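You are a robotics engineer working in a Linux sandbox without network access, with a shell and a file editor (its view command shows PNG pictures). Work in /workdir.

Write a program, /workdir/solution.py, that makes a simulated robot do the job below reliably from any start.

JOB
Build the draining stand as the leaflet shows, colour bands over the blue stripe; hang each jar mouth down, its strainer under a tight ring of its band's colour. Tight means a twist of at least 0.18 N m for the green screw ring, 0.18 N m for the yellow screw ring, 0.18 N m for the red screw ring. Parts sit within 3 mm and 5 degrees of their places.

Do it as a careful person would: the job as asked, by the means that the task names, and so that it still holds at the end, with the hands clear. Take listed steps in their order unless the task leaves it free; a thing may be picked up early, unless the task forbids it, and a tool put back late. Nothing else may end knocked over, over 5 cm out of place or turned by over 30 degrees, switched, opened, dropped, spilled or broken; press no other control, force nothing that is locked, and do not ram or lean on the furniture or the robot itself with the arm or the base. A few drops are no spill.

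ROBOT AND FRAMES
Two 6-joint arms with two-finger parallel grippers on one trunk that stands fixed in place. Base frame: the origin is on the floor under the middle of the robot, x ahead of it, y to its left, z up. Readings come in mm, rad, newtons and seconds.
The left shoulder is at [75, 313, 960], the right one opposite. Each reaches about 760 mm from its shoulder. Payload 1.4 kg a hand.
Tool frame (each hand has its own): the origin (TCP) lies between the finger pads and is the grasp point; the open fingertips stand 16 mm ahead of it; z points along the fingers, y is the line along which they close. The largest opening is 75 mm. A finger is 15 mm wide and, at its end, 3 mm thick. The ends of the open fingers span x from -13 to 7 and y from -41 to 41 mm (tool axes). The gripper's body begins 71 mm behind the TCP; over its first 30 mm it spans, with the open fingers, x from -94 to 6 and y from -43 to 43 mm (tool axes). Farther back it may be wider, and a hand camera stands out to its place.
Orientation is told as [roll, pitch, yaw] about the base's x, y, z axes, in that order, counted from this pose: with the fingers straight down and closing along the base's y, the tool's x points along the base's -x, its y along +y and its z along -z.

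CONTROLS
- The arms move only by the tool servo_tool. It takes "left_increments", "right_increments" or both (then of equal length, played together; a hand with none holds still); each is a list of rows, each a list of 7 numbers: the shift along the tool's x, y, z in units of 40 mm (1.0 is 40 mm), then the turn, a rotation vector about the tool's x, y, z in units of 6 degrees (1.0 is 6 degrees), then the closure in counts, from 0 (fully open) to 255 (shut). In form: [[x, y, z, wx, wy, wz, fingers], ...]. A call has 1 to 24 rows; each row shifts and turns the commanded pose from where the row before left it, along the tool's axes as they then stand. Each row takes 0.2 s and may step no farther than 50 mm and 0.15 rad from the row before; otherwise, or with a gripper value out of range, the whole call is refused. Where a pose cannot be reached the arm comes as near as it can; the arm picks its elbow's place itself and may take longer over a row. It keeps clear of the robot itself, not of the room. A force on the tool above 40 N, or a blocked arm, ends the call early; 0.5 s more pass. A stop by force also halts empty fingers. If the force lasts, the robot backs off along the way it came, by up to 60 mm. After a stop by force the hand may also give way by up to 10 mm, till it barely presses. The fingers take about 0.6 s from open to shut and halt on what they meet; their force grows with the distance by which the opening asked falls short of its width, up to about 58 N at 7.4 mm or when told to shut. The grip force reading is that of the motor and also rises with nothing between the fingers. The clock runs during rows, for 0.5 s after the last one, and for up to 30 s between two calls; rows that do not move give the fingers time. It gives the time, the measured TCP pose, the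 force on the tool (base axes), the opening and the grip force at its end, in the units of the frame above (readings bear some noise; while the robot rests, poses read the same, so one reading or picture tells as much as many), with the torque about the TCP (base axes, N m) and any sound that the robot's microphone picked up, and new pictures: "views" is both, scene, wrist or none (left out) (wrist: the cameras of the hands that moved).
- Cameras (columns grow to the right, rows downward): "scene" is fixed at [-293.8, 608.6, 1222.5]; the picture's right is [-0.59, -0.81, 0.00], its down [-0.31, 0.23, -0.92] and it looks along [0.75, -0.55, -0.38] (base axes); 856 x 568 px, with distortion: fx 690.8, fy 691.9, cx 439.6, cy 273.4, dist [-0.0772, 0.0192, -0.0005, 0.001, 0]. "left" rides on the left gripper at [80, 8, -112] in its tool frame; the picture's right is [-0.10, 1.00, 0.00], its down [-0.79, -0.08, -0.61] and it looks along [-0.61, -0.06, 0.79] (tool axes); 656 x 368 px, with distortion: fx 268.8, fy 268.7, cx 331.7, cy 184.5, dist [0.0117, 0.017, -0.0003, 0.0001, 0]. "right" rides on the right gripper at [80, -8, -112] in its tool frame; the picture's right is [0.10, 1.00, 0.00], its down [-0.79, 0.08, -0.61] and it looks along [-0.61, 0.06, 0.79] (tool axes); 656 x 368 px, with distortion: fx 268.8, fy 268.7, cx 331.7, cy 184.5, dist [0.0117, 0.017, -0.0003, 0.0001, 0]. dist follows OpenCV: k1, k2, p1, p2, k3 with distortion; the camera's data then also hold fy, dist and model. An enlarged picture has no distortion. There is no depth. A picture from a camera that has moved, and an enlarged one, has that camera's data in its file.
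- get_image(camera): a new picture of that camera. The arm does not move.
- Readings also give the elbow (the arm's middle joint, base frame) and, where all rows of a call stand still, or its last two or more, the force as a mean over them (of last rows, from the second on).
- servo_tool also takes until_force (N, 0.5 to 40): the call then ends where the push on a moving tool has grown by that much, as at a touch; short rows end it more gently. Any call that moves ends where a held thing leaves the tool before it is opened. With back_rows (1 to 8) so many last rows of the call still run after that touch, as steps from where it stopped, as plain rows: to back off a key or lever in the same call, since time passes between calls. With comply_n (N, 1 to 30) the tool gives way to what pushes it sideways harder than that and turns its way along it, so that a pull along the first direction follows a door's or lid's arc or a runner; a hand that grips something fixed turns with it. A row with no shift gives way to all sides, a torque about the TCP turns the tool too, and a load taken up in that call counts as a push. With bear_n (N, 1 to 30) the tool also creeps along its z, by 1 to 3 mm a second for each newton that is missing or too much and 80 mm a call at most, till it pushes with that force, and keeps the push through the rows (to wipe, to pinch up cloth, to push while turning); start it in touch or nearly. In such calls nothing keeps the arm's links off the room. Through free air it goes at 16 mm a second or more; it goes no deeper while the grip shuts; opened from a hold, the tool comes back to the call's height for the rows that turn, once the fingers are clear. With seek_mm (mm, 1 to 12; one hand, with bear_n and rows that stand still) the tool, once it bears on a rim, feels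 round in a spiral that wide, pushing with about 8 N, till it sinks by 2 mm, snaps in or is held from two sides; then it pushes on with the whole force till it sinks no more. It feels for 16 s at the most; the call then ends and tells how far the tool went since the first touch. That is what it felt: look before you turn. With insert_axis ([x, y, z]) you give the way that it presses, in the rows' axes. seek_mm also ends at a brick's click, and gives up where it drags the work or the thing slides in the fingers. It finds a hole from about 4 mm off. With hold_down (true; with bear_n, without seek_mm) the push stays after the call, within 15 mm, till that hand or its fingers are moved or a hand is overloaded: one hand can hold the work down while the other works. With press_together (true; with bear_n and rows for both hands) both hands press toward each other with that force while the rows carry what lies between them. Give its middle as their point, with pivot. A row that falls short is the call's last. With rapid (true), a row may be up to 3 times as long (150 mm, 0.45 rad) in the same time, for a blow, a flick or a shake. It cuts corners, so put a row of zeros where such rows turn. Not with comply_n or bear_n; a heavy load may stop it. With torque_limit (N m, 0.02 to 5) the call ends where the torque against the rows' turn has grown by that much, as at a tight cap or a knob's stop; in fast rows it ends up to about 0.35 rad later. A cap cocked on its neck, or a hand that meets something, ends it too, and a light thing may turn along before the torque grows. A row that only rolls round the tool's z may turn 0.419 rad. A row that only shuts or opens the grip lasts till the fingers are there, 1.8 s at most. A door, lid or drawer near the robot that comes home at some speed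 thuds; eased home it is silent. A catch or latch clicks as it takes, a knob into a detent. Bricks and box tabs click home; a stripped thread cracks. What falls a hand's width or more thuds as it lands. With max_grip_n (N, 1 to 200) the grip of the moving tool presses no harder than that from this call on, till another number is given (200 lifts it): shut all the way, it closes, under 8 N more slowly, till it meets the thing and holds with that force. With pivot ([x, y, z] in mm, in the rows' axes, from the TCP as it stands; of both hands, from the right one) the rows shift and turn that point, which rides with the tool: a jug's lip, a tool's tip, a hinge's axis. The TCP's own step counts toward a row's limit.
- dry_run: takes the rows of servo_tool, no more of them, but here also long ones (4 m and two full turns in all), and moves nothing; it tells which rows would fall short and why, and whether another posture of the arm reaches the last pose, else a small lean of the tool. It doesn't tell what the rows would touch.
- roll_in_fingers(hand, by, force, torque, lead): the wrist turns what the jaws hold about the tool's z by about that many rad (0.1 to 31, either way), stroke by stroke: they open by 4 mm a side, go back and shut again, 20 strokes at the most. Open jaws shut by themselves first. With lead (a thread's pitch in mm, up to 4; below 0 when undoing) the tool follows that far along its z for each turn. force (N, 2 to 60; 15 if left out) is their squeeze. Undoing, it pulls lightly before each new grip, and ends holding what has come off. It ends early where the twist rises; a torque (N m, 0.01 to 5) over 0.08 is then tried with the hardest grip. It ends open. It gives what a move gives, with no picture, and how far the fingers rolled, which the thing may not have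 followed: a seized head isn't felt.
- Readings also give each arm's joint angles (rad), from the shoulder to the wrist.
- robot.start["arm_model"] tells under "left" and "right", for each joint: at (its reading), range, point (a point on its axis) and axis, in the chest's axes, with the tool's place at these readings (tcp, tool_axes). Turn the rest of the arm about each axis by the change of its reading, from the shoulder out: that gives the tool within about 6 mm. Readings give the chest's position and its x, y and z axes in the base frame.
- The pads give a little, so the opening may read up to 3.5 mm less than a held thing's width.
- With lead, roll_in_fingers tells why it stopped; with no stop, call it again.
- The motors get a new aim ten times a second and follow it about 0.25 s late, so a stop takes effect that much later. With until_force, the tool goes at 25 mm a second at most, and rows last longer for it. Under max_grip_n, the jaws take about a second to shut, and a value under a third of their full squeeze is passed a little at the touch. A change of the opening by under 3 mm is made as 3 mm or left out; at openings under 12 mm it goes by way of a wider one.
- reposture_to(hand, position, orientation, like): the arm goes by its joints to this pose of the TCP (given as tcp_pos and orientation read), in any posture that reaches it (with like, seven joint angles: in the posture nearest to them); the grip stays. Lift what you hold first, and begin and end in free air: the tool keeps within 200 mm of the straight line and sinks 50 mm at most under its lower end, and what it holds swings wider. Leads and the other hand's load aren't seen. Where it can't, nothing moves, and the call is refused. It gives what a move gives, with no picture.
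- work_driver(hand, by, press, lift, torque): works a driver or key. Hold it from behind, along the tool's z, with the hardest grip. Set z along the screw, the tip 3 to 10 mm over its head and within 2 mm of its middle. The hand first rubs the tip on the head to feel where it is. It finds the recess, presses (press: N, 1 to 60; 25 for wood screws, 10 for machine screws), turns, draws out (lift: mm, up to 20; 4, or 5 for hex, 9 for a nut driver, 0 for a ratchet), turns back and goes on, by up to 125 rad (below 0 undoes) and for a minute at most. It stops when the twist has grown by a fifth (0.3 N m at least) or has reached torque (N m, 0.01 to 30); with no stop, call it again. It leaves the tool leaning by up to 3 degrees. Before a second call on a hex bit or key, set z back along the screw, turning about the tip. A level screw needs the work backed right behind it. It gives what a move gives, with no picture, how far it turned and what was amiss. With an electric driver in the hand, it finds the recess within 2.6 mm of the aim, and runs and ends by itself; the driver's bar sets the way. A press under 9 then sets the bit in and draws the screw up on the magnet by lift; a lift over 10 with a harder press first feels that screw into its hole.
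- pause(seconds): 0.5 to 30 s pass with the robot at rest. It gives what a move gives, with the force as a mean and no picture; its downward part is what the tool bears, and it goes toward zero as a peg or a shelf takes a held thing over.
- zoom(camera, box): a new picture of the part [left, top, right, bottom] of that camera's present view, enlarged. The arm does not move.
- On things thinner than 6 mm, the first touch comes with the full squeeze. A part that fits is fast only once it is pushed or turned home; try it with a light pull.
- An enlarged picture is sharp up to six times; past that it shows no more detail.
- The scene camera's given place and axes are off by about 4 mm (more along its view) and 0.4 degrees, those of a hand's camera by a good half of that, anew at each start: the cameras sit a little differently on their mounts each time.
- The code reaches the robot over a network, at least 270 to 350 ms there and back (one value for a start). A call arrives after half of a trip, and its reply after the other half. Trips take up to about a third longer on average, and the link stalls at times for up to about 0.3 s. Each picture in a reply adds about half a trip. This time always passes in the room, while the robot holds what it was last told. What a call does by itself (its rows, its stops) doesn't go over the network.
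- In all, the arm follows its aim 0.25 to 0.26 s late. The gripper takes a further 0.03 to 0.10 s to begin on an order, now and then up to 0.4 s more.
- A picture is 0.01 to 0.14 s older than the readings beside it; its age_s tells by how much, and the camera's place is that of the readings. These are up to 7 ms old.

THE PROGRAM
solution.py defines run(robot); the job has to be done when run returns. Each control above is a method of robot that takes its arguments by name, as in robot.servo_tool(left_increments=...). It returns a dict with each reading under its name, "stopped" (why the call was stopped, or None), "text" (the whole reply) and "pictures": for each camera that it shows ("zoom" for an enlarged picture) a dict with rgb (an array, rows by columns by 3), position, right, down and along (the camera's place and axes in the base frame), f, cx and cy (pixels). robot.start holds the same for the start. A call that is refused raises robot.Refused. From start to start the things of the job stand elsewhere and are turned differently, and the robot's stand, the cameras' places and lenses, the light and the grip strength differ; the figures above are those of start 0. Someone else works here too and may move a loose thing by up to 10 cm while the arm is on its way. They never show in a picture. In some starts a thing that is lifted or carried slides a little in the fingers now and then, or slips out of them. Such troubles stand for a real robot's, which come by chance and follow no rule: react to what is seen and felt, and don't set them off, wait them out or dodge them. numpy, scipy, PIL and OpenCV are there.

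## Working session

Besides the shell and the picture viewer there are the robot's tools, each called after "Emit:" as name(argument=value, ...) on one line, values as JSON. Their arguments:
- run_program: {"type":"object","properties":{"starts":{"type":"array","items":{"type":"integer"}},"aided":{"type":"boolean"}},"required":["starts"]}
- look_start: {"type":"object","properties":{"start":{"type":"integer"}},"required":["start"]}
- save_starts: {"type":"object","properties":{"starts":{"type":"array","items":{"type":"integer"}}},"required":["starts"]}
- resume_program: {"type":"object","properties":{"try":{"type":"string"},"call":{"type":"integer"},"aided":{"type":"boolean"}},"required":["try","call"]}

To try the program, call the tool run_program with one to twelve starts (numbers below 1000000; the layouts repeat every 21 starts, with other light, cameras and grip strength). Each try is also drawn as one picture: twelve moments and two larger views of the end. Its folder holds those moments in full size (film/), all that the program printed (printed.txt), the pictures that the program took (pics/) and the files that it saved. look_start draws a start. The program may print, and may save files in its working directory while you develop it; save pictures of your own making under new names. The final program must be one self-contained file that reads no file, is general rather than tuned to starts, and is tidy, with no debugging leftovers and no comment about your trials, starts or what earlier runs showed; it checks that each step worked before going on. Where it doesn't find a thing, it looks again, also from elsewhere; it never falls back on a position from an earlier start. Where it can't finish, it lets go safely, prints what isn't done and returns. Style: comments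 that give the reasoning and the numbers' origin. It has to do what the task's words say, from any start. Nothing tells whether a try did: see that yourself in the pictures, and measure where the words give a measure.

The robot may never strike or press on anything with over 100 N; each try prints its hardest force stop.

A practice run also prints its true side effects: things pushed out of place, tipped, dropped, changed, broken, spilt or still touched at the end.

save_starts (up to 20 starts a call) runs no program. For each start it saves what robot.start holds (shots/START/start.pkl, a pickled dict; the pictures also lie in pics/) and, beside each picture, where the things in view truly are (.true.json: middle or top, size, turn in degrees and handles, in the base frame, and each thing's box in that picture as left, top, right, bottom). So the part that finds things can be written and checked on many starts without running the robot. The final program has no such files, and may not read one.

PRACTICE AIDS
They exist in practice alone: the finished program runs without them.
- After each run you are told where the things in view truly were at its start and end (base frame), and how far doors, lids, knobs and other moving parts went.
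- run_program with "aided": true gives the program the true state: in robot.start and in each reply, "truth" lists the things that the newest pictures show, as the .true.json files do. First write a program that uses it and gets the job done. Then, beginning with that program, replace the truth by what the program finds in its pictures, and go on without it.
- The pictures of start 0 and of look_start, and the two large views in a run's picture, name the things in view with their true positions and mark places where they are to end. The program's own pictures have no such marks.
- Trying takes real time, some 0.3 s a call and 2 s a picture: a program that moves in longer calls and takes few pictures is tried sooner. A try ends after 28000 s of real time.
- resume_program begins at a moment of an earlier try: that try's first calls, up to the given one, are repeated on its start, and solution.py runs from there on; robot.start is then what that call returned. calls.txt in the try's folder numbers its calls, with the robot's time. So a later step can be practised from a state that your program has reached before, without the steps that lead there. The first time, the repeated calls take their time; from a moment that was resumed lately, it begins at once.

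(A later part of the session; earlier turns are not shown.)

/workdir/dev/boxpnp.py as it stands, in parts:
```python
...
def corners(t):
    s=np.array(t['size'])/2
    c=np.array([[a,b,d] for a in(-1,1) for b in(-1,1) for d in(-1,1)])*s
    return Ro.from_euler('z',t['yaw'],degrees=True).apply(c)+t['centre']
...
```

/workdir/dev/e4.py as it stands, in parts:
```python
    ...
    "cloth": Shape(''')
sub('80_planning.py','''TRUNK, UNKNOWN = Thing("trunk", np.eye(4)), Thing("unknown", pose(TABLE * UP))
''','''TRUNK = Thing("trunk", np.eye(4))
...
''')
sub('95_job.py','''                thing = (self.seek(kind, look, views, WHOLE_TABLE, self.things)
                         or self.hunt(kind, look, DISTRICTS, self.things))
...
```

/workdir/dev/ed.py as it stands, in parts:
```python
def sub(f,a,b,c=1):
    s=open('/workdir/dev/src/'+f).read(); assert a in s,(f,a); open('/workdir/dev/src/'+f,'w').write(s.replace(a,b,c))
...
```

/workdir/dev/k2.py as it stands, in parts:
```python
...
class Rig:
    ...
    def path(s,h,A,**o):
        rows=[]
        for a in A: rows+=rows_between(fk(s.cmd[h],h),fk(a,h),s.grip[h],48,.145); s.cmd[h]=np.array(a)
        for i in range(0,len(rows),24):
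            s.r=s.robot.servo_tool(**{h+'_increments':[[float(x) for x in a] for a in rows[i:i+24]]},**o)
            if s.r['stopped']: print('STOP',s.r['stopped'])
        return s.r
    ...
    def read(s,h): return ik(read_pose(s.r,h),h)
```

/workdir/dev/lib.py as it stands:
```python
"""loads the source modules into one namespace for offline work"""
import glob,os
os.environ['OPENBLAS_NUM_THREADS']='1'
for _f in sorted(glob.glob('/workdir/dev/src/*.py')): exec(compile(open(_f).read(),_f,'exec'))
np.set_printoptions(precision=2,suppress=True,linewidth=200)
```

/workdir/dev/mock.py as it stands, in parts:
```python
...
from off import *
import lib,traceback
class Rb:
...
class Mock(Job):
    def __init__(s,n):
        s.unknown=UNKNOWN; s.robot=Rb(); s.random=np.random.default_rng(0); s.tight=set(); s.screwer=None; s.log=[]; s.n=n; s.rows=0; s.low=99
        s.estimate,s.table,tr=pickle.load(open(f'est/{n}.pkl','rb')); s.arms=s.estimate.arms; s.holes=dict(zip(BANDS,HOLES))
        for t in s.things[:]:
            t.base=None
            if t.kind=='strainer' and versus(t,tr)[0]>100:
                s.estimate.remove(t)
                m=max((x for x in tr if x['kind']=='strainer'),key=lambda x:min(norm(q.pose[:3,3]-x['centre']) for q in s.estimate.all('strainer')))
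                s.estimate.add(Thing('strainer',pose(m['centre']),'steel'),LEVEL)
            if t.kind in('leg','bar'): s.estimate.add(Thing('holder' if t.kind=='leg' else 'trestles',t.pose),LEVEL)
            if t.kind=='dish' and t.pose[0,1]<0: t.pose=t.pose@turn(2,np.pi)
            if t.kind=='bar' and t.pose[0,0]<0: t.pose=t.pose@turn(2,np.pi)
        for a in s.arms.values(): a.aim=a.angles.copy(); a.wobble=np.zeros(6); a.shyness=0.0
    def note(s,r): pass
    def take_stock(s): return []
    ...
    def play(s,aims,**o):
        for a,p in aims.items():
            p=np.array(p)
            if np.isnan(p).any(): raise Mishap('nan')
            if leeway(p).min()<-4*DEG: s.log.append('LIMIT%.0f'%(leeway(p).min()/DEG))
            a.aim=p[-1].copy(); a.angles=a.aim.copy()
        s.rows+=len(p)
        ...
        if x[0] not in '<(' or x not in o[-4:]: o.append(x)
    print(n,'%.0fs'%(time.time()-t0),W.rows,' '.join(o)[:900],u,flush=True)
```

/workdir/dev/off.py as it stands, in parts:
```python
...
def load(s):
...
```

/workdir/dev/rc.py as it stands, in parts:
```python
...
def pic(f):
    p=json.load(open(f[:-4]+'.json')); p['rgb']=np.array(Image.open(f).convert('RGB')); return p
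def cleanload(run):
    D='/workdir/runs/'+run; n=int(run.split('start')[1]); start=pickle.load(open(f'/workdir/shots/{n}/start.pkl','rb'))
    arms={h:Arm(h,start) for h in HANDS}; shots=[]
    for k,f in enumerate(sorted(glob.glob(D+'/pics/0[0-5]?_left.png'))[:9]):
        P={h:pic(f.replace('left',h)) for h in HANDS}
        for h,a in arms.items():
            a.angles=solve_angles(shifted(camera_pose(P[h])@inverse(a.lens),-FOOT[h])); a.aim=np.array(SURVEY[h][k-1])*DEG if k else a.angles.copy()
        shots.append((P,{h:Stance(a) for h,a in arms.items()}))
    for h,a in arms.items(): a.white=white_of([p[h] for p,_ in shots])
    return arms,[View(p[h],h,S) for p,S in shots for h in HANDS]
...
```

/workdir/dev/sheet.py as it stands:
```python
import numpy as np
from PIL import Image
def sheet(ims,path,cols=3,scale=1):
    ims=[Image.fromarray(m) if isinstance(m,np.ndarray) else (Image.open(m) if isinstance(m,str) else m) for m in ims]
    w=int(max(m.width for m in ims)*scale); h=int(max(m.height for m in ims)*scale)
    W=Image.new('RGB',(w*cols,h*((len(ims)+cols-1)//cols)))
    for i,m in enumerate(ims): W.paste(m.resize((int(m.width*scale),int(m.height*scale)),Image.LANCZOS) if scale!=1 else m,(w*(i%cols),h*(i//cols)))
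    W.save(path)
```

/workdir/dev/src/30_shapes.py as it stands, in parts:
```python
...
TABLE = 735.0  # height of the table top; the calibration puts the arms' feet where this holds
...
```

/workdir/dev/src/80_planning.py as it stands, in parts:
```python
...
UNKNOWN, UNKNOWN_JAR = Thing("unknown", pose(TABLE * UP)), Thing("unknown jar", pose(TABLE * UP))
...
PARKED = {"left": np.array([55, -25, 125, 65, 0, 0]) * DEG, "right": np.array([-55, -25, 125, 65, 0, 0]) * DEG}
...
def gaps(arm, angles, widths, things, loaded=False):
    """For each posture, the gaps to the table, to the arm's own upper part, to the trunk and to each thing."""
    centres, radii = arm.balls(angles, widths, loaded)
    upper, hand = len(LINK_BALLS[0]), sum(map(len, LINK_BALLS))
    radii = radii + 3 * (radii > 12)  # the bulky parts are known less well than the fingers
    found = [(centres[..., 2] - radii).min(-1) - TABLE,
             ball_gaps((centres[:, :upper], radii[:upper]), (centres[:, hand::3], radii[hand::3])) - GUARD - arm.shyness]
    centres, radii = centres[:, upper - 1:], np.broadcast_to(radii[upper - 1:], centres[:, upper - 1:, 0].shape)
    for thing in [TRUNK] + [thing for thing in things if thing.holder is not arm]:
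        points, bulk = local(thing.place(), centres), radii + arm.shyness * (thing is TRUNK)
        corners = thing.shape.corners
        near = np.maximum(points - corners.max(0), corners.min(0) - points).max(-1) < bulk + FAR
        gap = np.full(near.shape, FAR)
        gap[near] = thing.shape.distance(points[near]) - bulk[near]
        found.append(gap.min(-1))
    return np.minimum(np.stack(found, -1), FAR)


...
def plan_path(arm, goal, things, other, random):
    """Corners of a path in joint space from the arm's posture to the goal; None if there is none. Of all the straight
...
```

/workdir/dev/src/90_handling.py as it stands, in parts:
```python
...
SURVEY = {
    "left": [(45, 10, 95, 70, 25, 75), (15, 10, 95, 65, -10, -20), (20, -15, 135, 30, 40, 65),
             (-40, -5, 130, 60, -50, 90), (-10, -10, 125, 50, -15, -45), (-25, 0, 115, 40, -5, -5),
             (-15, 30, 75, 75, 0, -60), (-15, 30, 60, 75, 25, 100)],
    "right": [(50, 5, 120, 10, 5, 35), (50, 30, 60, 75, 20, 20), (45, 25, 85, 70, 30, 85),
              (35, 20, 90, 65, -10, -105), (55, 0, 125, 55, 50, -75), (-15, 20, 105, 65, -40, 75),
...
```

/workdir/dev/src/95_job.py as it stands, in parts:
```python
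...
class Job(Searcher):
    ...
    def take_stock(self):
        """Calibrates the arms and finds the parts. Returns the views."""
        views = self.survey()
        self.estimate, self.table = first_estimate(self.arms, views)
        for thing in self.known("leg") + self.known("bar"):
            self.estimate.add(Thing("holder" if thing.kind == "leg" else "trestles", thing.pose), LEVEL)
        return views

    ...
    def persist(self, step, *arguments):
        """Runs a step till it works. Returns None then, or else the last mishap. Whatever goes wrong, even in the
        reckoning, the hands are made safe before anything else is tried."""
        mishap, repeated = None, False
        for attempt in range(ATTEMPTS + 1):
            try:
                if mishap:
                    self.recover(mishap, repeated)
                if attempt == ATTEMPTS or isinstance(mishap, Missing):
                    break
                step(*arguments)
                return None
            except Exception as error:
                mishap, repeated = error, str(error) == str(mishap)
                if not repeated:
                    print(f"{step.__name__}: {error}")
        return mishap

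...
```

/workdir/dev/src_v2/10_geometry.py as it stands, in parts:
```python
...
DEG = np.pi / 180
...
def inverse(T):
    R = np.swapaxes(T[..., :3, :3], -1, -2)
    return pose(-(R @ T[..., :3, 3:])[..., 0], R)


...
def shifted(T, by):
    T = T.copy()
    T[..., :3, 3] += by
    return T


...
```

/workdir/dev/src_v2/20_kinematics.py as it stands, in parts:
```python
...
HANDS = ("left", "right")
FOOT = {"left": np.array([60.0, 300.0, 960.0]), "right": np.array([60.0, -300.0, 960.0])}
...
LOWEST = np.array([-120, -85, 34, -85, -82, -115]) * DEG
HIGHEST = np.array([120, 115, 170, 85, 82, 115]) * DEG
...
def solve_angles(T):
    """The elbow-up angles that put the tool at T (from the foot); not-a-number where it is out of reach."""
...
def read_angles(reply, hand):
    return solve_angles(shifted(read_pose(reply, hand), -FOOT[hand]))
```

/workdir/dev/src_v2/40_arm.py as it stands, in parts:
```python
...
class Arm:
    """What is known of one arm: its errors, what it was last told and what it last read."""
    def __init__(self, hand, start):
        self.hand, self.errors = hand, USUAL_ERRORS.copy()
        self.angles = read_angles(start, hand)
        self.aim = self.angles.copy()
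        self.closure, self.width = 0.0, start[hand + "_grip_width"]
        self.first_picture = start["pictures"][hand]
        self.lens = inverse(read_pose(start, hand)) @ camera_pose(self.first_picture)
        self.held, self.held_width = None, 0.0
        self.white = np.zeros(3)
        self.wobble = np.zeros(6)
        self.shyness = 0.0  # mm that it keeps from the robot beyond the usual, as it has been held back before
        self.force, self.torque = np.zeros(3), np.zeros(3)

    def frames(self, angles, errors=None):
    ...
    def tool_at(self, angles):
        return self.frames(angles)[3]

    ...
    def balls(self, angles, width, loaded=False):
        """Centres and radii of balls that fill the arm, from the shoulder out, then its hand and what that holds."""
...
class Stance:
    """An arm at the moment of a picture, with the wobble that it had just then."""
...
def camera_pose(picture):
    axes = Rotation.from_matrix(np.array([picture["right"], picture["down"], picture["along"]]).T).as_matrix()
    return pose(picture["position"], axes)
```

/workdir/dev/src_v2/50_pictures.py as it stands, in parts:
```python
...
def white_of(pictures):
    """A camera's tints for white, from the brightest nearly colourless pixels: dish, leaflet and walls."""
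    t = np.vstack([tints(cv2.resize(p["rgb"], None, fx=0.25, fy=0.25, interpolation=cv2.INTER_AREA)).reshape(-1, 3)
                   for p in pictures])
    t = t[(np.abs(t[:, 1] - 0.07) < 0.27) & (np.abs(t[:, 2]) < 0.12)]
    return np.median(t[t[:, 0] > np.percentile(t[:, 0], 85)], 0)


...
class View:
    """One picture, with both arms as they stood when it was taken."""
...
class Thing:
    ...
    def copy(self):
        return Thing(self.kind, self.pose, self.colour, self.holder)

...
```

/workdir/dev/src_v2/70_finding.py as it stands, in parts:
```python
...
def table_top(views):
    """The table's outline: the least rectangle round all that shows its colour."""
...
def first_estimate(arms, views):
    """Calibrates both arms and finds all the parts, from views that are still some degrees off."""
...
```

View /workdir/view/a.png

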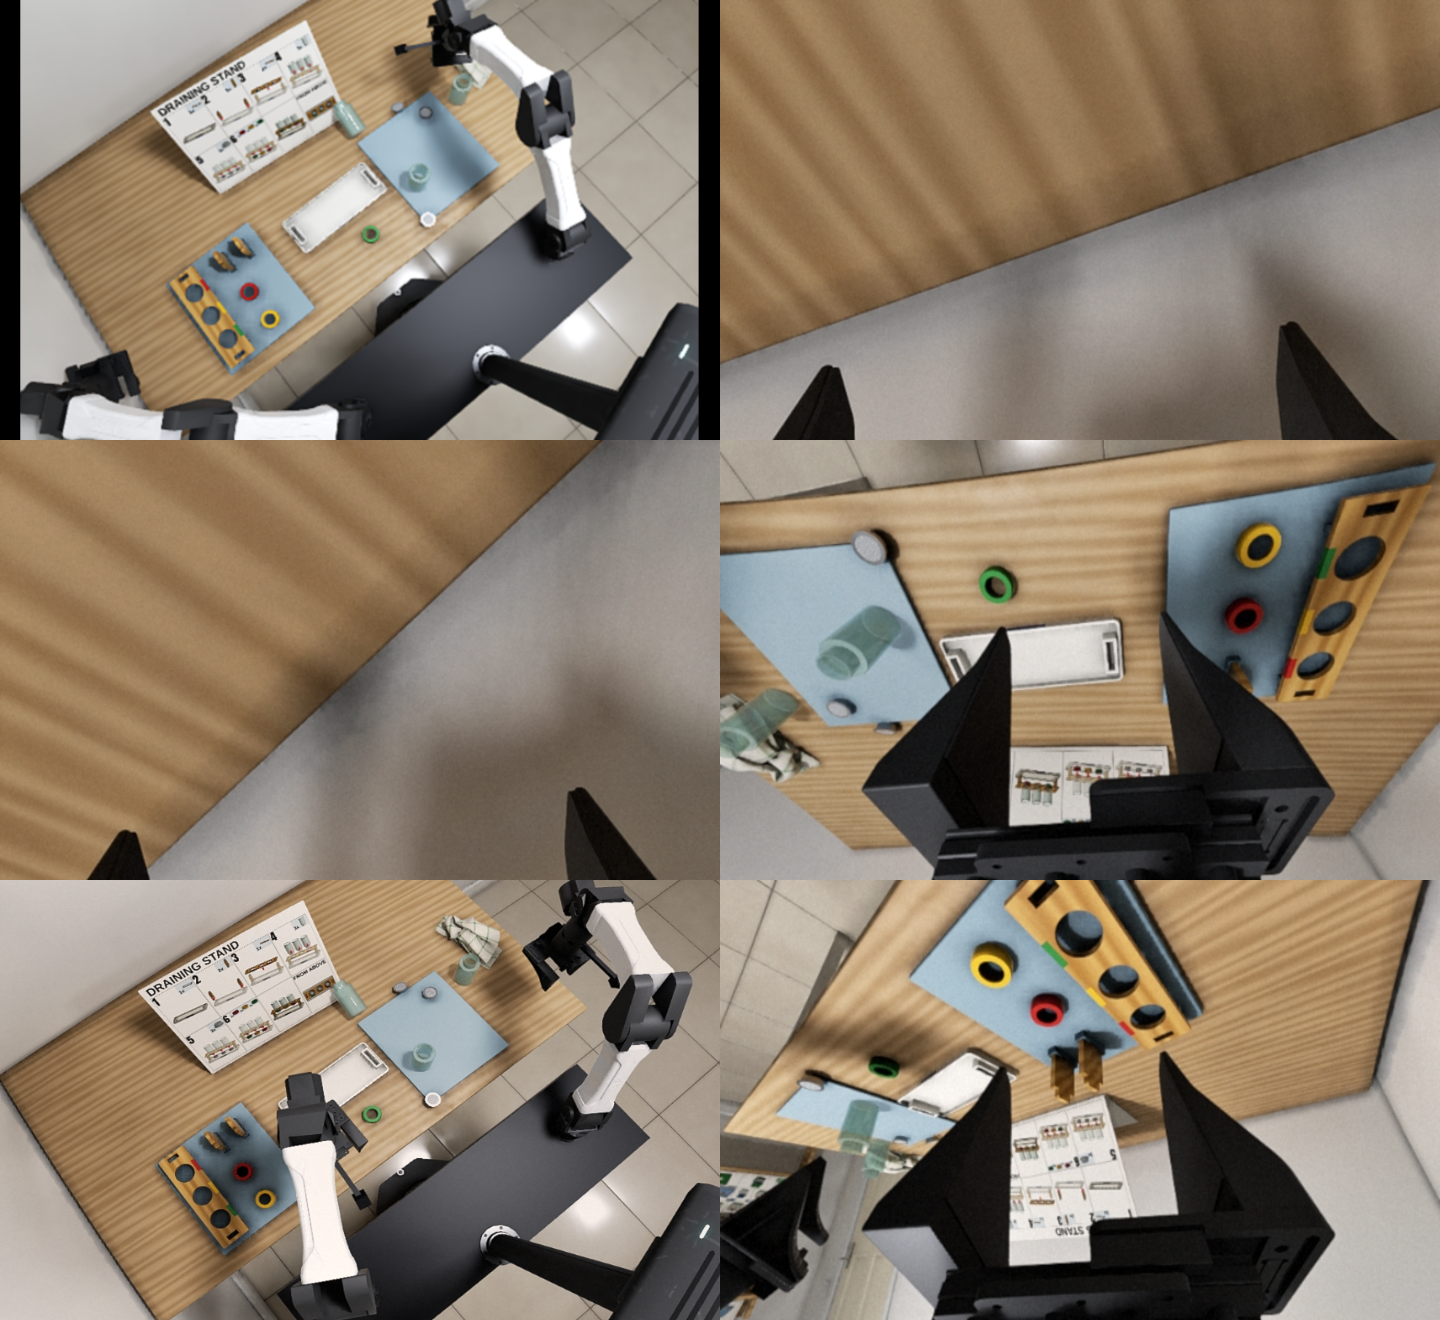

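Emit:
save_starts(starts=[150])

```text
shots/150: start.pkl, pics/000_scene.true.json, pics/000_right.true.json, pics/000_left.true.json
```

```bash
cd /workdir/dev; grep -n "table" src/70_finding.py src/60_estimate.py src/50_pictures.py | head -40; sed -n '/^def table_outline\|^def find_table/,/^def /p' src/70_finding.py; sed -n '/^def first_estimate/,$p' src/70_finding.py; sed -n 1,75p src/30_shapes.py; sed -n '/^class Thing/,/^def /p' src/*.py | head -50
```

```text
src/70_finding.py:3:# Finding things. All views vote on where a colour lies over the table; the thing's cross-section is slid over
src/70_finding.py:17:    """Height of the table, board or dish floor under the points."""
src/70_finding.py:36:def table_top(views):
src/70_finding.py:37:    """The table's outline: the least rectangle round all that shows its colour."""
src/70_finding.py:40:    bare = np.maximum(votes(views, "table", points), votes(views, "blue", points + BOARD * UP)) > 0.6
src/70_finding.py:49:    """Those of the things on the table that could be mistaken for one of this colour."""
src/70_finding.py:54:def guesses(kind, colour, views, table, things, area, count, rests=None):
src/70_finding.py:62:    on_table = table.distance(flat) < (-18 if colour == "steel" else 0)  # the grey floor beyond the edge is much like steel
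src/70_finding.py:68:        share = votes(views, colour, level, screens) * on_table
src/70_finding.py:78:        score[((flat[..., :2] < area[0]) | (flat[..., :2] > area[1])).any(-1) | ~on_table] = 0
src/70_finding.py:174:    """What counts against the pose of a small part that isn't held: each mm that it would lie inside the table, a board
src/70_finding.py:178:    apart.append(("table", corners[:, 2].min() - TABLE))
src/70_finding.py:179:    sunk = max([-gap for kind, gap in apart if kind in ("table", "board", "dish")] + [3]) - 3
src/70_finding.py:225:def find(kind, colour, views, table, things, area=WHOLE_TABLE, count=1, rests=None):
src/70_finding.py:227:    options = guesses(kind, colour, views, table, things, area, count + 1, rests)
src/70_finding.py:263:    table, rough = table_top(views), Estimate(arms)
src/70_finding.py:267:            options = guesses(kind, colour, views, table, [], WHOLE_TABLE, 1, SHAPES[kind].rests[:1])
src/70_finding.py:273:        table, estimate = table_top(views), Estimate(arms)
src/70_finding.py:274:        add_missing(estimate, views, table, PARTS[:7])
src/70_finding.py:277:    add_missing(estimate, views, table, PARTS)
src/70_finding.py:279:    return estimate, table
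src/70_finding.py:282:def add_missing(estimate, views, table, parts):
src/70_finding.py:288:        found = find(kind, colour, views, table, estimate.things, WHOLE_TABLE, tried, rests) if missing else []
src/50_pictures.py:26:# half way between the materials: (w, g) is about (0.45, 0.05) for the table, (0.8, 0.16) for the wooden parts,
src/50_pictures.py:30:    "table": lambda v, w, g: ramp(w, 0.18, 0.28) * ramp(w, 0.72, 0.62) * ramp(np.abs(g - 0.05), 0.07, 0.045),
src/50_pictures.py:122:    """A thing on the table or in a hand. Its pose is told in the base frame, or in the tool's frame of its holder."""
def first_estimate(arms, views):
    """Calibrates both arms and finds all the parts, from views that are still some degrees off."""
    table, rough = table_top(views), Estimate(arms)
    for kind, colour, _ in PARTS:
        if kind in ("dish", "bar", "board", "ring"):
            colour = colour or LOOKS[kind]
            options = guesses(kind, colour, views, table, [], WHOLE_TABLE, 1, SHAPES[kind].rests[:1])
            if options:
                rough.add(Thing(kind, options[0][1], colour), spread(25, 6 if kind in ("bar", "ring") else 0.1, 0.1, 10))
    rounds = [(reach, True) for reach in (60, 45, 34, 25, 18, 13, 10, 7, 5, 4)]
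    rough.adjust(views, searches(views, rough.things, rough.things, rounds))
    for _ in range(2):
        table, estimate = table_top(views), Estimate(arms)
        add_missing(estimate, views, table, PARTS[:7])
        rounds = [(10, True), (7, True), (5, True), (4, False), (2.5, False), (1.5, False)]
        estimate.adjust(views, searches(views, estimate.things, estimate.things, rounds))
    add_missing(estimate, views, table, PARTS)
    estimate.adjust(views, searches(views, estimate.things, estimate.things, [(3, False), (2, False), (1.5, False)]))
    return estimate, table


def add_missing(estimate, views, table, parts):
    for kind, colour, count in parts:
        colour = colour or LOOKS[kind]
        missing = count - sum(thing.colour == colour for thing in estimate.all(kind))
        rests = SHAPES[kind].rests[:None if SHAPES[kind].round else 1]  # legs and bar come in their holders
        tried = missing + 3 * (kind == "leg")  # a leg beside the bar hardly stands out by its colour
        found = find(kind, colour, views, table, estimate.things, WHOLE_TABLE, tried, rests) if missing else []
        for merit, thing in found[:missing]:
            thing.merit = merit
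            if merit > SURE if thing.shape.round else convincing(merit, thing):
                estimate.add(thing, uncertainty_of(thing, estimate.things))


def long_wall(dish, side):
    """Points on one of the dish's long outer walls: three where its 60 mm stripe would be, and four beside that."""
    return carry(dish.pose, np.array([(x, side * 54.0, 7) for x in (-20, 0, 20, -60, -45, 45, 60)]))


def stripe_evidence(dish, views, things):
    """How sure the stripe is to be on the dish's -y wall, and on its +y wall. In the wall's shade it looks nearly
    black. A view that shows it adds up to 0.6, and one that shows a plain wall takes off up to 0.2."""
    evidence = np.zeros(2)
    for side, view in itertools.product((-1, 1), views):
        wall = long_wall(dish, side)
        pixels, toward = view.project(wall), unit(view.camera[:3, 3] - wall[1])
        if side * dish.pose[:3, 1] @ toward > 0.3 and view.within(pixels).all() and not hidden_by(things, view, wall).any():
            brightness = tints(view.sample(pixels[None]))[0, :, 0]
            evidence[int(side > 0)] += np.clip(np.median(brightness[3:]) - np.median(brightness[:3]) - 0.3, -0.2, 0.6)
    return evidence


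def shows_mesh(ring, view):
    """Whether an enlarged view shows a strainer through the ring. Its 1 mm holes make the brightness swing by 20 % or
    more about the mean of the surroundings; the inside of a bare jar, by under 2 %."""
    steps = np.arange(-11, 11.1, 0.25)
    disc = np.stack(np.broadcast_arrays(steps[:, None], steps, 0.0), -1)
    points = carry(ring.pose, disc.reshape(-1, 3))
    inside = (norm(disc) < 11) & ~hidden_by([ring], view, points).reshape(disc.shape[:2])
    brightness = tints(view.sample(view.project(points).reshape(*disc.shape[:2], 2)))[..., 0]
    return np.median(np.abs(brightness - cv2.GaussianBlur(brightness, (0, 0), 3))[inside]) > 0.05


def read_bands(bar, views):
    """Turns the bar's frame so that its bands lie toward -y, and tells the place of each colour's hole along it."""
    patch = np.c_[tuple(grid((-7, 0, 7), (-35.5, -33), (BAR_HALF,)))]
    points = np.stack([patch + x * X for x in HOLES])
    readings = []
    for T in (bar.pose, bar.pose @ turn(2, np.pi)):
        shares = {colour: votes(views, colour, carry(T, points)).mean(-1) for colour in BANDS}
        for order in itertools.permutations(BANDS):
            readings.append((sum(shares[colour][i] for i, colour in enumerate(order)), T, order))
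    _, bar.pose, order = max(readings, key=lambda reading: reading[0])
    return dict(zip(order, HOLES))

# ----------------------------------------------------------------------------------------------------------------
# Shapes. One model of each part serves to find it, to tell what it hides and to keep clear of it. The outer sizes
# are the parts' own; the finer ones (chamfers, slots, necks) were measured in enlarged pictures.
# ----------------------------------------------------------------------------------------------------------------

TABLE = 735.0  # height of the table top; the calibration puts the arms' feet where this holds
BOARD = 10.0  # thickness of the two blue boards
SOCKET_X, SOCKET_TOP, SOCKET_FLOOR, DISH_FLOOR = 124.0, 23.0, 4.5, 3.0
LEG_HALF, LEG_SHOULDER = 40.5, 26.5  # from the leg's middle to its ends, and to the shoulder that bears the bar
BAR_HALF = 4.0
BAR_HEIGHT = SOCKET_FLOOR + LEG_HALF + LEG_SHOULDER + BAR_HALF  # of its middle, in the finished stand
HOLES, BANDS = (-74.0, 0.0, 74.0), ("green", "yellow", "red")  # the holes' places along the bar; the bands' colours
JAR_HALF, JAR_RADIUS, JAR_SHOULDER, NECK_RADIUS = 51.0, 28.0, 33.0, 19.0
STRAINER_HALF, FLANGE = 6.5, 2.0
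RING_HALF, RING_LIP = 8.0, 3.0
MESH_TOP = JAR_HALF + FLANGE  # heights over a jar's middle: of its strainer's top, and of its tight ring's middle
RING_HOME = MESH_TOP + RING_LIP - RING_HALF


class Convex:
    """A convex body, less the convex holes that are cut through it."""

    def __init__(self, corners, holes=()):
        self.corners = np.asarray(corners, float)
        planes = np.unique(ConvexHull(self.corners).equations.round(6), axis=0)
        self.normals, self.offsets, self.holes = planes[:, :3].T, planes[:, 3], holes

    def distance(self, points):
        """Below zero inside; outside it is never more than the true distance."""
        d = (points @ self.normals + self.offsets).max(-1)
        for hole in self.holes:
            d = np.maximum(d, -hole.distance(points))
        return d

    def span(self, eye, rays):
        """Where the lines eye + t * rays enter and leave the body."""
        slope = rays @ self.normals
        t = -(eye @ self.normals + self.offsets) / np.where(np.abs(slope) < 1e-9, 1e-9, slope)
        return np.where(slope < -1e-9, t, -1e9).max(-1), np.where(slope >= -1e-9, t, 1e9).min(-1)

    def hides(self, eye, points, skin):
        """Whether more than skin mm of the body lie between the eye and each point."""
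        length = norm(points - eye)
        rays = (points - eye) / length[:, None]
        enter, leave = self.span(eye, rays)
        enter, leave = np.maximum(enter, 0), np.minimum(leave, length)
        depth = leave - enter
        for hole in self.holes:
            a, b = hole.span(eye, rays)
            depth -= np.maximum(np.minimum(b, leave) - np.maximum(a, enter), 0)
        return depth > skin


def box(a, b, z0, z1, x=0.0, y=0.0, holes=()):
    return Convex(list(itertools.product((x - a, x + a), (y - b, y + b), (z0, z1))), holes)


def drum(radius, z0, z1, x=0.0, holes=()):
    return Convex(np.vstack([circle(radius, z, 20, x)[:, :3] for z in (z0, z1)]), holes)


def line(a, b, step=5.0, margin=1.5):
    """Points along an edge, each followed by the edge's direction."""
    a, b = np.array(a, float), np.array(b, float)
    length = norm(b - a)
    count = max(1, round((length - 2 * margin) / step))
    along = margin + (np.arange(count) + 0.5) / count * (length - 2 * margin)
    return np.c_[a + along[:, None] * unit(b - a), np.tile(unit(b - a), (count, 1))]


def rectangle(a, b, z, x=0.0, y=0.0, **spacing):
    corners = [(x - a, y - b, z), (x + a, y - b, z), (x + a, y + b, z), (x - a, y + b, z)]
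    return np.vstack([line(p, q, **spacing) for p, q in zip(corners, corners[1:] + corners[:1])])

class Thing:
    """A thing on the table or in a hand. Its pose is told in the base frame, or in the tool's frame of its holder."""

    def __init__(self, kind, T, colour=None, holder=None):
        self.kind, self.pose, self.colour, self.holder = kind, T, colour, holder
        self.base = None  # the dish or jar that it has been fitted to, and that takes it along
        self.seat = None  # its pose in that base's frame, once it has been seen to sit there

    @property
    def shape(self):
        return SHAPES[self.kind]

    def copy(self):
        return Thing(self.kind, self.pose, self.colour, self.holder)

    def seen_from(self, view):
        return self.pose if self.holder is None else view.stances[self.holder.hand].tool @ self.pose

    def place(self):
        return self.pose if self.holder is None else self.holder.tool() @ self.pose

    def distance(self, points):
        return self.shape.distance(local(self.place(), points))


def hidden_by(things, view, points):
```

```bash
cd /workdir/dev; python - <<'E'
from off import *
for n in range(21):
    try: est,table,tr=pickle.load(open(f'est/{n}.pkl','rb'))
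    except Exception as e: print(n,e); continue
    c=table.corners
    ys=[t['centre'][1] for t in tr if t['kind'] not in('leaflet','napkin')]
    bar=[t['centre'] for t in tr if t['kind']=='bar']
    print(n,np.unique(c[:,:2].round(),axis=0).tolist(),'max y of parts',max(ys),'bar',bar)
E
python - <<'E'
import cv2,numpy as np
ims=[]
for n in range(21):
    im=cv2.resize(cv2.imread('/workdir/shots/%d/pics/000_scene.png'%n),(428,284)); cv2.putText(im,str(n),(5,22),0,0.8,(0,0,255),2); ims.append(im)
ims+=[0*ims[0]]*3
cv2.imwrite('/workdir/view/a.png',np.vstack([np.hstack(ims[i:i+4]) for i in range(0,24,4)]))
E
```

```text
0 [[316.0, -596.0], [316.0, 772.0], [1140.0, -596.0], [1140.0, 772.0]] max y of parts 490.0 bar [[513.0, 490.0, 765.0]]
1 [[208.0, -651.0], [217.0, 728.0], [1035.0, -657.0], [1045.0, 723.0]] max y of parts 437.0 bar [[406.0, 437.0, 765.0]]
2 [[208.0, 829.0], [225.0, -539.0], [1035.0, 839.0], [1052.0, -529.0]] max y of parts 530.0 bar [[410.0, 530.0, 765.0]]
3 [[265.0, 731.0], [274.0, -653.0], [1092.0, 736.0], [1101.0, -648.0]] max y of parts 458.0 bar [[458.0, 458.0, 765.0]]
4 [[220.0, -540.0], [220.0, 820.0], [1044.0, -540.0], [1044.0, 820.0]] max y of parts 530.0 bar [[410.0, 530.0, 765.0]]
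5 [[220.0, -596.0], [220.0, 780.0], [1036.0, -596.0], [1036.0, 780.0]] max y of parts 501.0 bar [[402.0, 501.0, 765.0]]
6 [[310.0, 884.0], [322.0, -495.0], [1140.0, 891.0], [1151.0, -488.0]] max y of parts 606.0 bar [[511.0, 606.0, 765.0]]
7 [[260.0, 780.0], [276.0, -599.0], [1086.0, 789.0], [1102.0, -589.0]] max y of parts 505.0 bar [[460.0, 505.0, 765.0]]
8 [[316.0, -644.0], [316.0, 732.0], [1148.0, -644.0], [1148.0, 732.0]] max y of parts 448.0 bar [[511.0, 448.0, 765.0]]
9 [[268.0, -540.0], [268.0, 828.0], [1092.0, -540.0], [1092.0, 828.0]] max y of parts 564.0 bar [[456.0, 564.0, 765.0]]
10 [[262.0, 731.0], [279.0, -646.0], [1084.0, 742.0], [1101.0, -636.0]] max y of parts 503.0 bar [[456.0, 425.0, 765.0]]
11 [[276.0, -652.0], [276.0, 732.0], [1092.0, -652.0], [1092.0, 732.0]] max y of parts 466.0 bar [[455.0, 466.0, 765.0]]
12 [[263.0, 828.0], [275.0, -545.0], [1092.0, 835.0], [1103.0, -538.0]] max y of parts 542.0 bar [[464.0, 542.0, 765.0]]
13 [[261.0, 780.0], [274.0, -606.0], [1090.0, 788.0], [1103.0, -598.0]] max y of parts 485.0 bar [[450.0, 485.0, 765.0]]
14 [[310.0, 728.0], [318.0, -653.0], [1140.0, 733.0], [1148.0, -648.0]] max y of parts 433.0 bar [[525.0, 433.0, 765.0]]
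15 [[316.0, -492.0], [316.0, 884.0], [1148.0, -492.0], [1148.0, 884.0]] max y of parts 610.0 bar [[502.0, 610.0, 765.0]]
16 [[220.0, -652.0], [220.0, 732.0], [1036.0, -652.0], [1036.0, 732.0]] max y of parts 449.0 bar [[427.0, 449.0, 765.0]]
17 [[308.0, 724.0], [327.0, -645.0], [1133.0, 736.0], [1152.0, -634.0]] max y of parts 455.0 bar [[535.0, 455.0, 765.0]]
18 [[263.0, 728.0], [271.0, -653.0], [1092.0, 733.0], [1101.0, -648.0]] max y of parts 451.0 bar [[484.0, 451.0, 765.0]]
19 [[257.0, 828.0], [282.0, -544.0], [1079.0, 842.0], [1104.0, -530.0]] max y of parts 544.0 bar [[458.0, 544.0, 765.0]]
20 [[214.0, 728.0], [224.0, -654.0], [1036.0, 735.0], [1047.0, -647.0]] max y of parts 442.0 bar [[412.0, 442.0, 765.0]]
```

View /workdir/view/a.png

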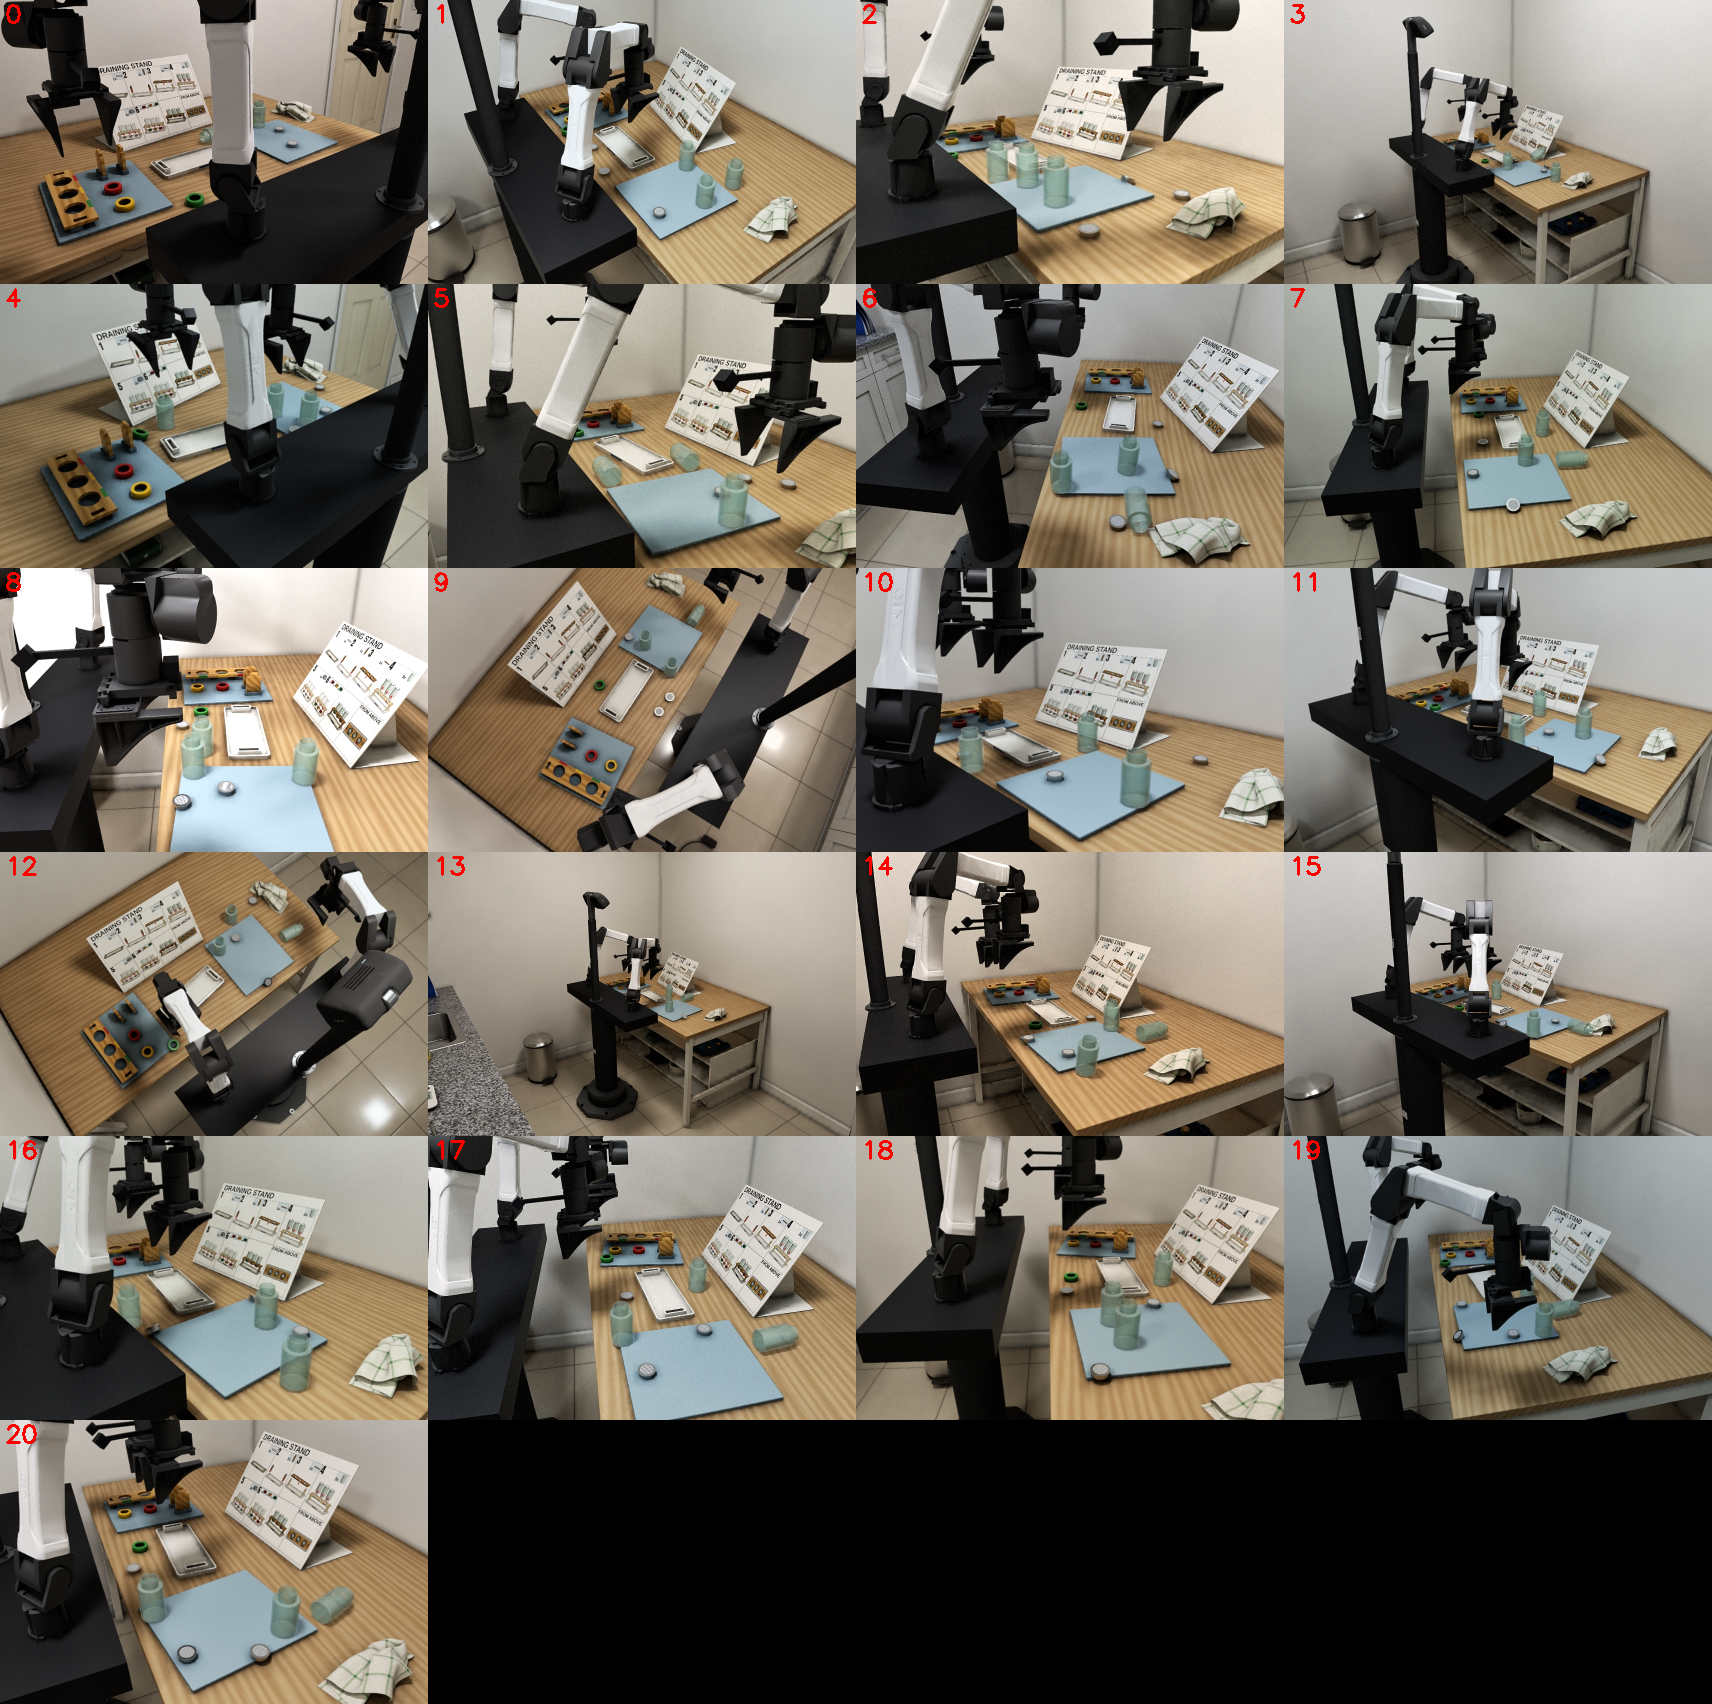

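```bash
cd /workdir/dev; sed -n 28,47p src/70_finding.py; grep -n "WHOLE_TABLE =" src/*.py; cat > e5.py <<'E'
from ed import *
sub('40_arm.py','''        self.force, self.torque = np.zeros(3), np.zeros(3)
''','''        self.walls = np.full(2, np.inf)  # the x and the y that it has to stay below, once they are known
        self.force, self.torque = np.zeros(3), np.zeros(3)
''')
sub('80_planning.py','''the gaps to the table, to the arm's own upper part, to the trunk and to each thing."""''','''the gaps to the table, to the walls, to the arm's own upper part, to the trunk and to each thing."""''')
sub('80_planning.py','''    found = [(centres[..., 2] - radii).min(-1) - TABLE,
''','''    found = [(centres[..., 2] - radii).min(-1) - TABLE, ((arm.walls - centres[..., :2]).min(-1) - radii).min(-1),
''')
sub('95_job.py','''        self.estimate, self.table = first_estimate(self.arms, views)
''','''        self.estimate, self.table = first_estimate(self.arms, views)
        for arm in self.arms.values():  # the table stands in the room's corner, and its outline is good to 10 mm
            arm.walls = self.table.corners[:, :2].max(0) - 10
''')
sub('95_job.py','''                if not repeated:
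                    print(f"{step.__name__}: {error}")
''','''                print(f"{step.__name__}: {error}")
''')
E
python e5.py; grep -n "gaps(" src/*.py | grep -v "def \|ball_gaps"
python - <<'E'
s=open('/workdir/dev/mock.py').read()
s=s.replace("a.shyness=0.0\n","a.shyness=0.0; a.walls=s.table.corners[:,:2].max(0)-10+1000*('NOWALL' in os.environ)\n        s.wall=999\n").replace("import lib,traceback","import lib,traceback,os")
s=s.replace("            a.aim=p[-1].copy();","            c,r=a.balls(p,a.width,True); s.wall=min(s.wall,s.table.corners[:,1].max()-(c[...,1]+r).max())\n            a.aim=p[-1].copy();")
s=s.replace("W.rows,' '.join(o)[:900]","W.rows,'wall %.0f'%W.wall,' '.join(o)[:int(os.environ.get('LEN',900))]")
open('/workdir/dev/mock.py','w').write(s)
E
cat > t_wall.py <<'E'
from mock import *
W=Mock(3); L=W.arms['left']
P=np.array(SURVEY['left'])*DEG
for a,b in zip(P,P[1:]):
    c,r=L.balls(np.linspace(a,b,20),75); print('survey leg max y',(c[...,1]+r).max().round())
c,r=L.balls(PARKED['left'],75); print('parked',(c[...,1]+r).max().round())
for n in range(21):
    st=pickle.load(open(f'/workdir/shots/{n}/start.pkl','rb')); a=read_angles(st,'left')
    est,table,_=pickle.load(open(f'est/{n}.pkl','rb'))
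    c,r=L.balls(np.linspace(a,P[0],20),75); print(n,np.round(st['left_tcp_pos']),'first leg',(c[...,1]+r).max().round(),'start',(c[0,:,1]+r).max().round(),'wall',table.corners[:,1].max().round())
E
python t_wall.py
```

```text
    yes, seen = 0, 0.05
    for view in views:
        pixels = view.project(points)
        weight = view.within(pixels) * np.minimum(1, 400 / norm(points - view.camera[:3, 3])) ** 2
        yes, seen = yes + weight * view.sample(pixels, colour, screens), seen + weight * view.sample(pixels, "lit")
    return (yes / seen).astype(np.float32)


def table_top(views):
    """The table's outline: the least rectangle round all that shows its colour."""
    xs, ys = np.arange(100, 1150, 8.0), np.arange(-900, 1000, 8.0)
    points = np.stack(np.broadcast_arrays(xs[:, None], ys, TABLE), -1)
    bare = np.maximum(votes(views, "table", points), votes(views, "blue", points + BOARD * UP)) > 0.6
    _, labels, stats, _ = cv2.connectedComponentsWithStats(cv2.morphologyEx(bare.astype(np.uint8), cv2.MORPH_OPEN,
                                                                            np.ones((4, 4))))
    bare &= (labels > 0) & (stats[labels, cv2.CC_STAT_AREA] > 300)
    corners = cv2.boxPoints(cv2.minAreaRect(points[bare][:, :2].astype(np.float32)))
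    return Convex([(x, y, z) for x, y in corners for z in (-1e4, 1e4)])


src/70_finding.py:7:WHOLE_TABLE = ((170, -700), (930, 760))  # what lies beyond, neither arm can reach
src/80_planning.py:122:        gap = np.vstack([gaps(arm, np.nan_to_num(angles[i:i + 200]), grips.openings[at[1][i:i + 200]], things)
src/80_planning.py:193:        if min(gaps(giver, gives, WIDEST, things, True).min(), gaps(taker, comes, WIDEST, others).min()) > ROOM:
src/80_planning.py:216:        return np.minimum(gaps(arm, angles, arm.width, things, True).min(-1), apart)
src/80_planning.py:267:            room = gaps(arm, angles[some], WIDEST, things + [unknown], True).min(-1)
src/90_handling.py:368:            room = gaps(arm, np.nan_to_num(angles), 0, self.besides(thing)).min(-1)
src/92_searching.py:108:            least = gaps(arm, np.nan_to_num(angles), arm.width, self.things, True).min(-1)
src/95_job.py:29:    room = gaps(arm, np.nan_to_num(angles[0]), 60, things).min(-1)
survey leg max y 632.0
survey leg max y 488.0
survey leg max y 467.0
survey leg max y 360.0
survey leg max y 360.0
survey leg max y 345.0
survey leg max y 345.0
parked 553.0
0 [ 240.  486. 1005.] first leg 632.0 start 580.0 wall 772.0
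1 [301. 143. 973.] first leg 632.0 start 340.0 wall 728.0
2 [302. 256. 983.] first leg 632.0 start 346.0 wall 839.0
3 [304. 137. 983.] first leg 632.0 start 340.0 wall 736.0
4 [ 328.  300. 1019.] first leg 632.0 start 362.0 wall 820.0
5 [ 314.  240. 1009.] first leg 632.0 start 346.0 wall 780.0
6 [ 284.  177. 1020.] first leg 632.0 start 341.0 wall 891.0
7 [305. 136. 985.] first leg 632.0 start 340.0 wall 789.0
8 [ 282.  178. 1006.] first leg 632.0 start 341.0 wall 732.0
9 [ 180.  532. 1016.] first leg 642.0 start 642.0 wall 828.0
10 [ 307.  129. 1012.] first leg 632.0 start 340.0 wall 742.0
11 [355. 168. 951.] first leg 632.0 start 343.0 wall 732.0
12 [300. 260. 950.] first leg 632.0 start 347.0 wall 835.0
13 [333. 214. 950.] first leg 632.0 start 344.0 wall 788.0
14 [310. 120. 950.] first leg 632.0 start 340.0 wall 733.0
15 [348. 260. 949.] first leg 632.0 start 347.0 wall 884.0
16 [384. 235. 951.] first leg 632.0 start 346.0 wall 732.0
17 [330. 266. 951.] first leg 632.0 start 347.0 wall 736.0
18 [292. 164. 992.] first leg 632.0 start 341.0 wall 733.0
19 [222. 508. 993.] first leg 632.0 start 609.0 wall 842.0
20 [318.  97. 972.] first leg 632.0 start 339.0 wall 735.0
```

```bash
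cd /workdir/dev; export OMP_NUM_THREADS=1 OPENBLAS_NUM_THREADS=1; (LEN=330 python mock.py 1 3 8 10 11 14 16 17 18 20 15 > o1.txt 2>&1 &) ; cat > t_tab.py <<'E'
from rc import *
import rc,re
for D in sorted(glob.glob('/workdir/runs/03[034]_*')):
    run=os.path.basename(D); n=int(run.split('start')[1]); m=n%21
    start=pickle.load(open(f'/workdir/shots/{m}/start.pkl','rb'))
    arms={h:Arm(h,start) for h in HANDS}; shots=[]
    for k,f in enumerate(sorted(glob.glob(D+'/pics/0[0-5]?_left.png'))[:9]):
        P={h:pic(f.replace('left',h)) for h in HANDS}
        for h,a in arms.items():
            a.angles=solve_angles(shifted(camera_pose(P[h])@inverse(a.lens),-FOOT[h])); a.aim=a.angles.copy()
        shots.append((P,{h:Stance(a) for h,a in arms.items()}))
    for h,a in arms.items(): a.white=white_of([p[h] for p,_ in shots])
    t=table_top([View(p[h],h,S) for p,S in shots for h in HANDS])
    ref=pickle.load(open(f'/workdir/dev/est/{m}.pkl','rb'))[1]
    print(n,(t.corners[:,:2].max(0)-ref.corners[:,:2].max(0)).round(),end='; ',flush=True)
E
time python t_tab.py; cat > t_shy2.py <<'E'
from mock import *
import json,mock
W=Mock(13); L,R=W.arms['left'],W.arms['right']; mock.W=W
j=json.load(open('/workdir/runs/034_start160/pics/1083_right.json'))
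cam=camera_pose({k:np.array(j[k]) for k in('right','down','along','position')})
R.angles=solve_angles(shifted(cam@inverse(R.lens),-FOOT['right'])); R.width=L.width=75
R.angles=PARKED['right'].copy()
rng=np.random.default_rng(1)
A=rng.uniform(LOWEST,HIGHEST,(3000,6)); A[:,0]=rng.uniform(-70,60,3000)*DEG
T=L.tool_at(A); A=A[(T[:,0,3]>150)&(T[:,2,3]<1150)&(T[:,2,2]<0.3)]
g=gaps(L,A,75,W.things+[UNKNOWN]); A=A[g.min(-1)>15][:60]
for shy in (0,30):
    L.shyness=shy; bad=[]
    for a in A:
        L.angles=a
        if plan_path(L,PARKED['left'],W.things,R,rng) is None and plan_path(L,PARKED['left'],W.things,R,rng) is None: bad.append((np.round(a/DEG).tolist(),gaps(L,a[None],75,W.things)[0][:4].round().tolist()))
    print(shy,len(bad),len(A),bad[:6],flush=True)
E
time timeout 200 python t_shy2.py; cat o1.txt
```

```text
105 [80. 58.]; 108 [71. 69.]; 112 [75. 53.]; 114 [ 60. 160.]; 116 [-118.   60.]; 118 [-45.   7.]; 119 [ 9. 15.]; 120 [  5. 122.]; 121 [40. 32.]; 122 [-54.  -7.]; 123 [35. 33.]; 124 [ 12. -34.]; 127 [ 53. 140.]; 128 [ 11. -39.]; 130 [-24.  -8.]; 131 [ 8. 32.]; 132 [ -3. -30.]; 134 [-46.  49.]; 135 [ 67. 137.]; 136 [55.  3.]; 138 [46. 26.]; 143 [-72.  -4.]; 145 [-28. -29.]; 146 [-35.   5.]; 147 [56. 62.]; 150 [66. 51.]; 154 [125.  -1.]; 155 [-30.  46.]; 157 [83. 37.]; 158 [-104.   56.]; 160 [-7. 14.]; 161 [26. 30.]; 162 [  4. 111.]; 163 [48. 46.]; 165 [39. 22.]; 166 [-64. -20.]; 0 0 60 []
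30 0 60 []
real	0m21.113s
user	0m19.778s
sys	0m0.210s

real	0m19.606s
user	0m19.385s
sys	0m0.044s
```

```bash
cd /workdir; python - <<'E'
import cv2,numpy as np,glob
D='runs/034_start160/'
fs=[glob.glob(D+'film/09*')[0],glob.glob(D+'film/10*')[0],glob.glob(D+'film/11*')[0]]+[D+'pics/%s_right.png'%n for n in (1020,1026,1033,1061,1067,1083)]
ims=[cv2.resize(cv2.imread(f),(620,380)) for f in fs]
cv2.imwrite('view/a.png',np.vstack([np.hstack(ims[i:i+3]) for i in (0,3,6)]))
E
cat dev/o1.txt
```

```text
1 41s 2656 wall 121 S0 S2 L:leg6/0.3 L:leg24/0.3 L:bar18/0.3 R:str0/0.5 N7 (inf 1.7) L:rin36/1.5 @380,-210/169 R:rin0/0.7 H0.4 | R:jar0/0.3 @395,-240/184 R:str0/0.5 N6 L:rin48/1.0 H0.4 | | R:jar24/0.4 @395,-240/184 R:str0/0.5 N6 R:rin30/0.8 H0.3 | | []
3 33s 1836 wall 182 S0 S2 L:leg12/0.3 L:leg42/0.5 L:bar18/0.3 R:str0/0.4 N7 L:rin42/1.0 H0.3 | R:jar18/0.3 @350,-75/80 R:str6/0.5 N6 L:rin12/0.7 H0.4 | | <<hang_jar: no jar can be found>> ['the green jar']
```

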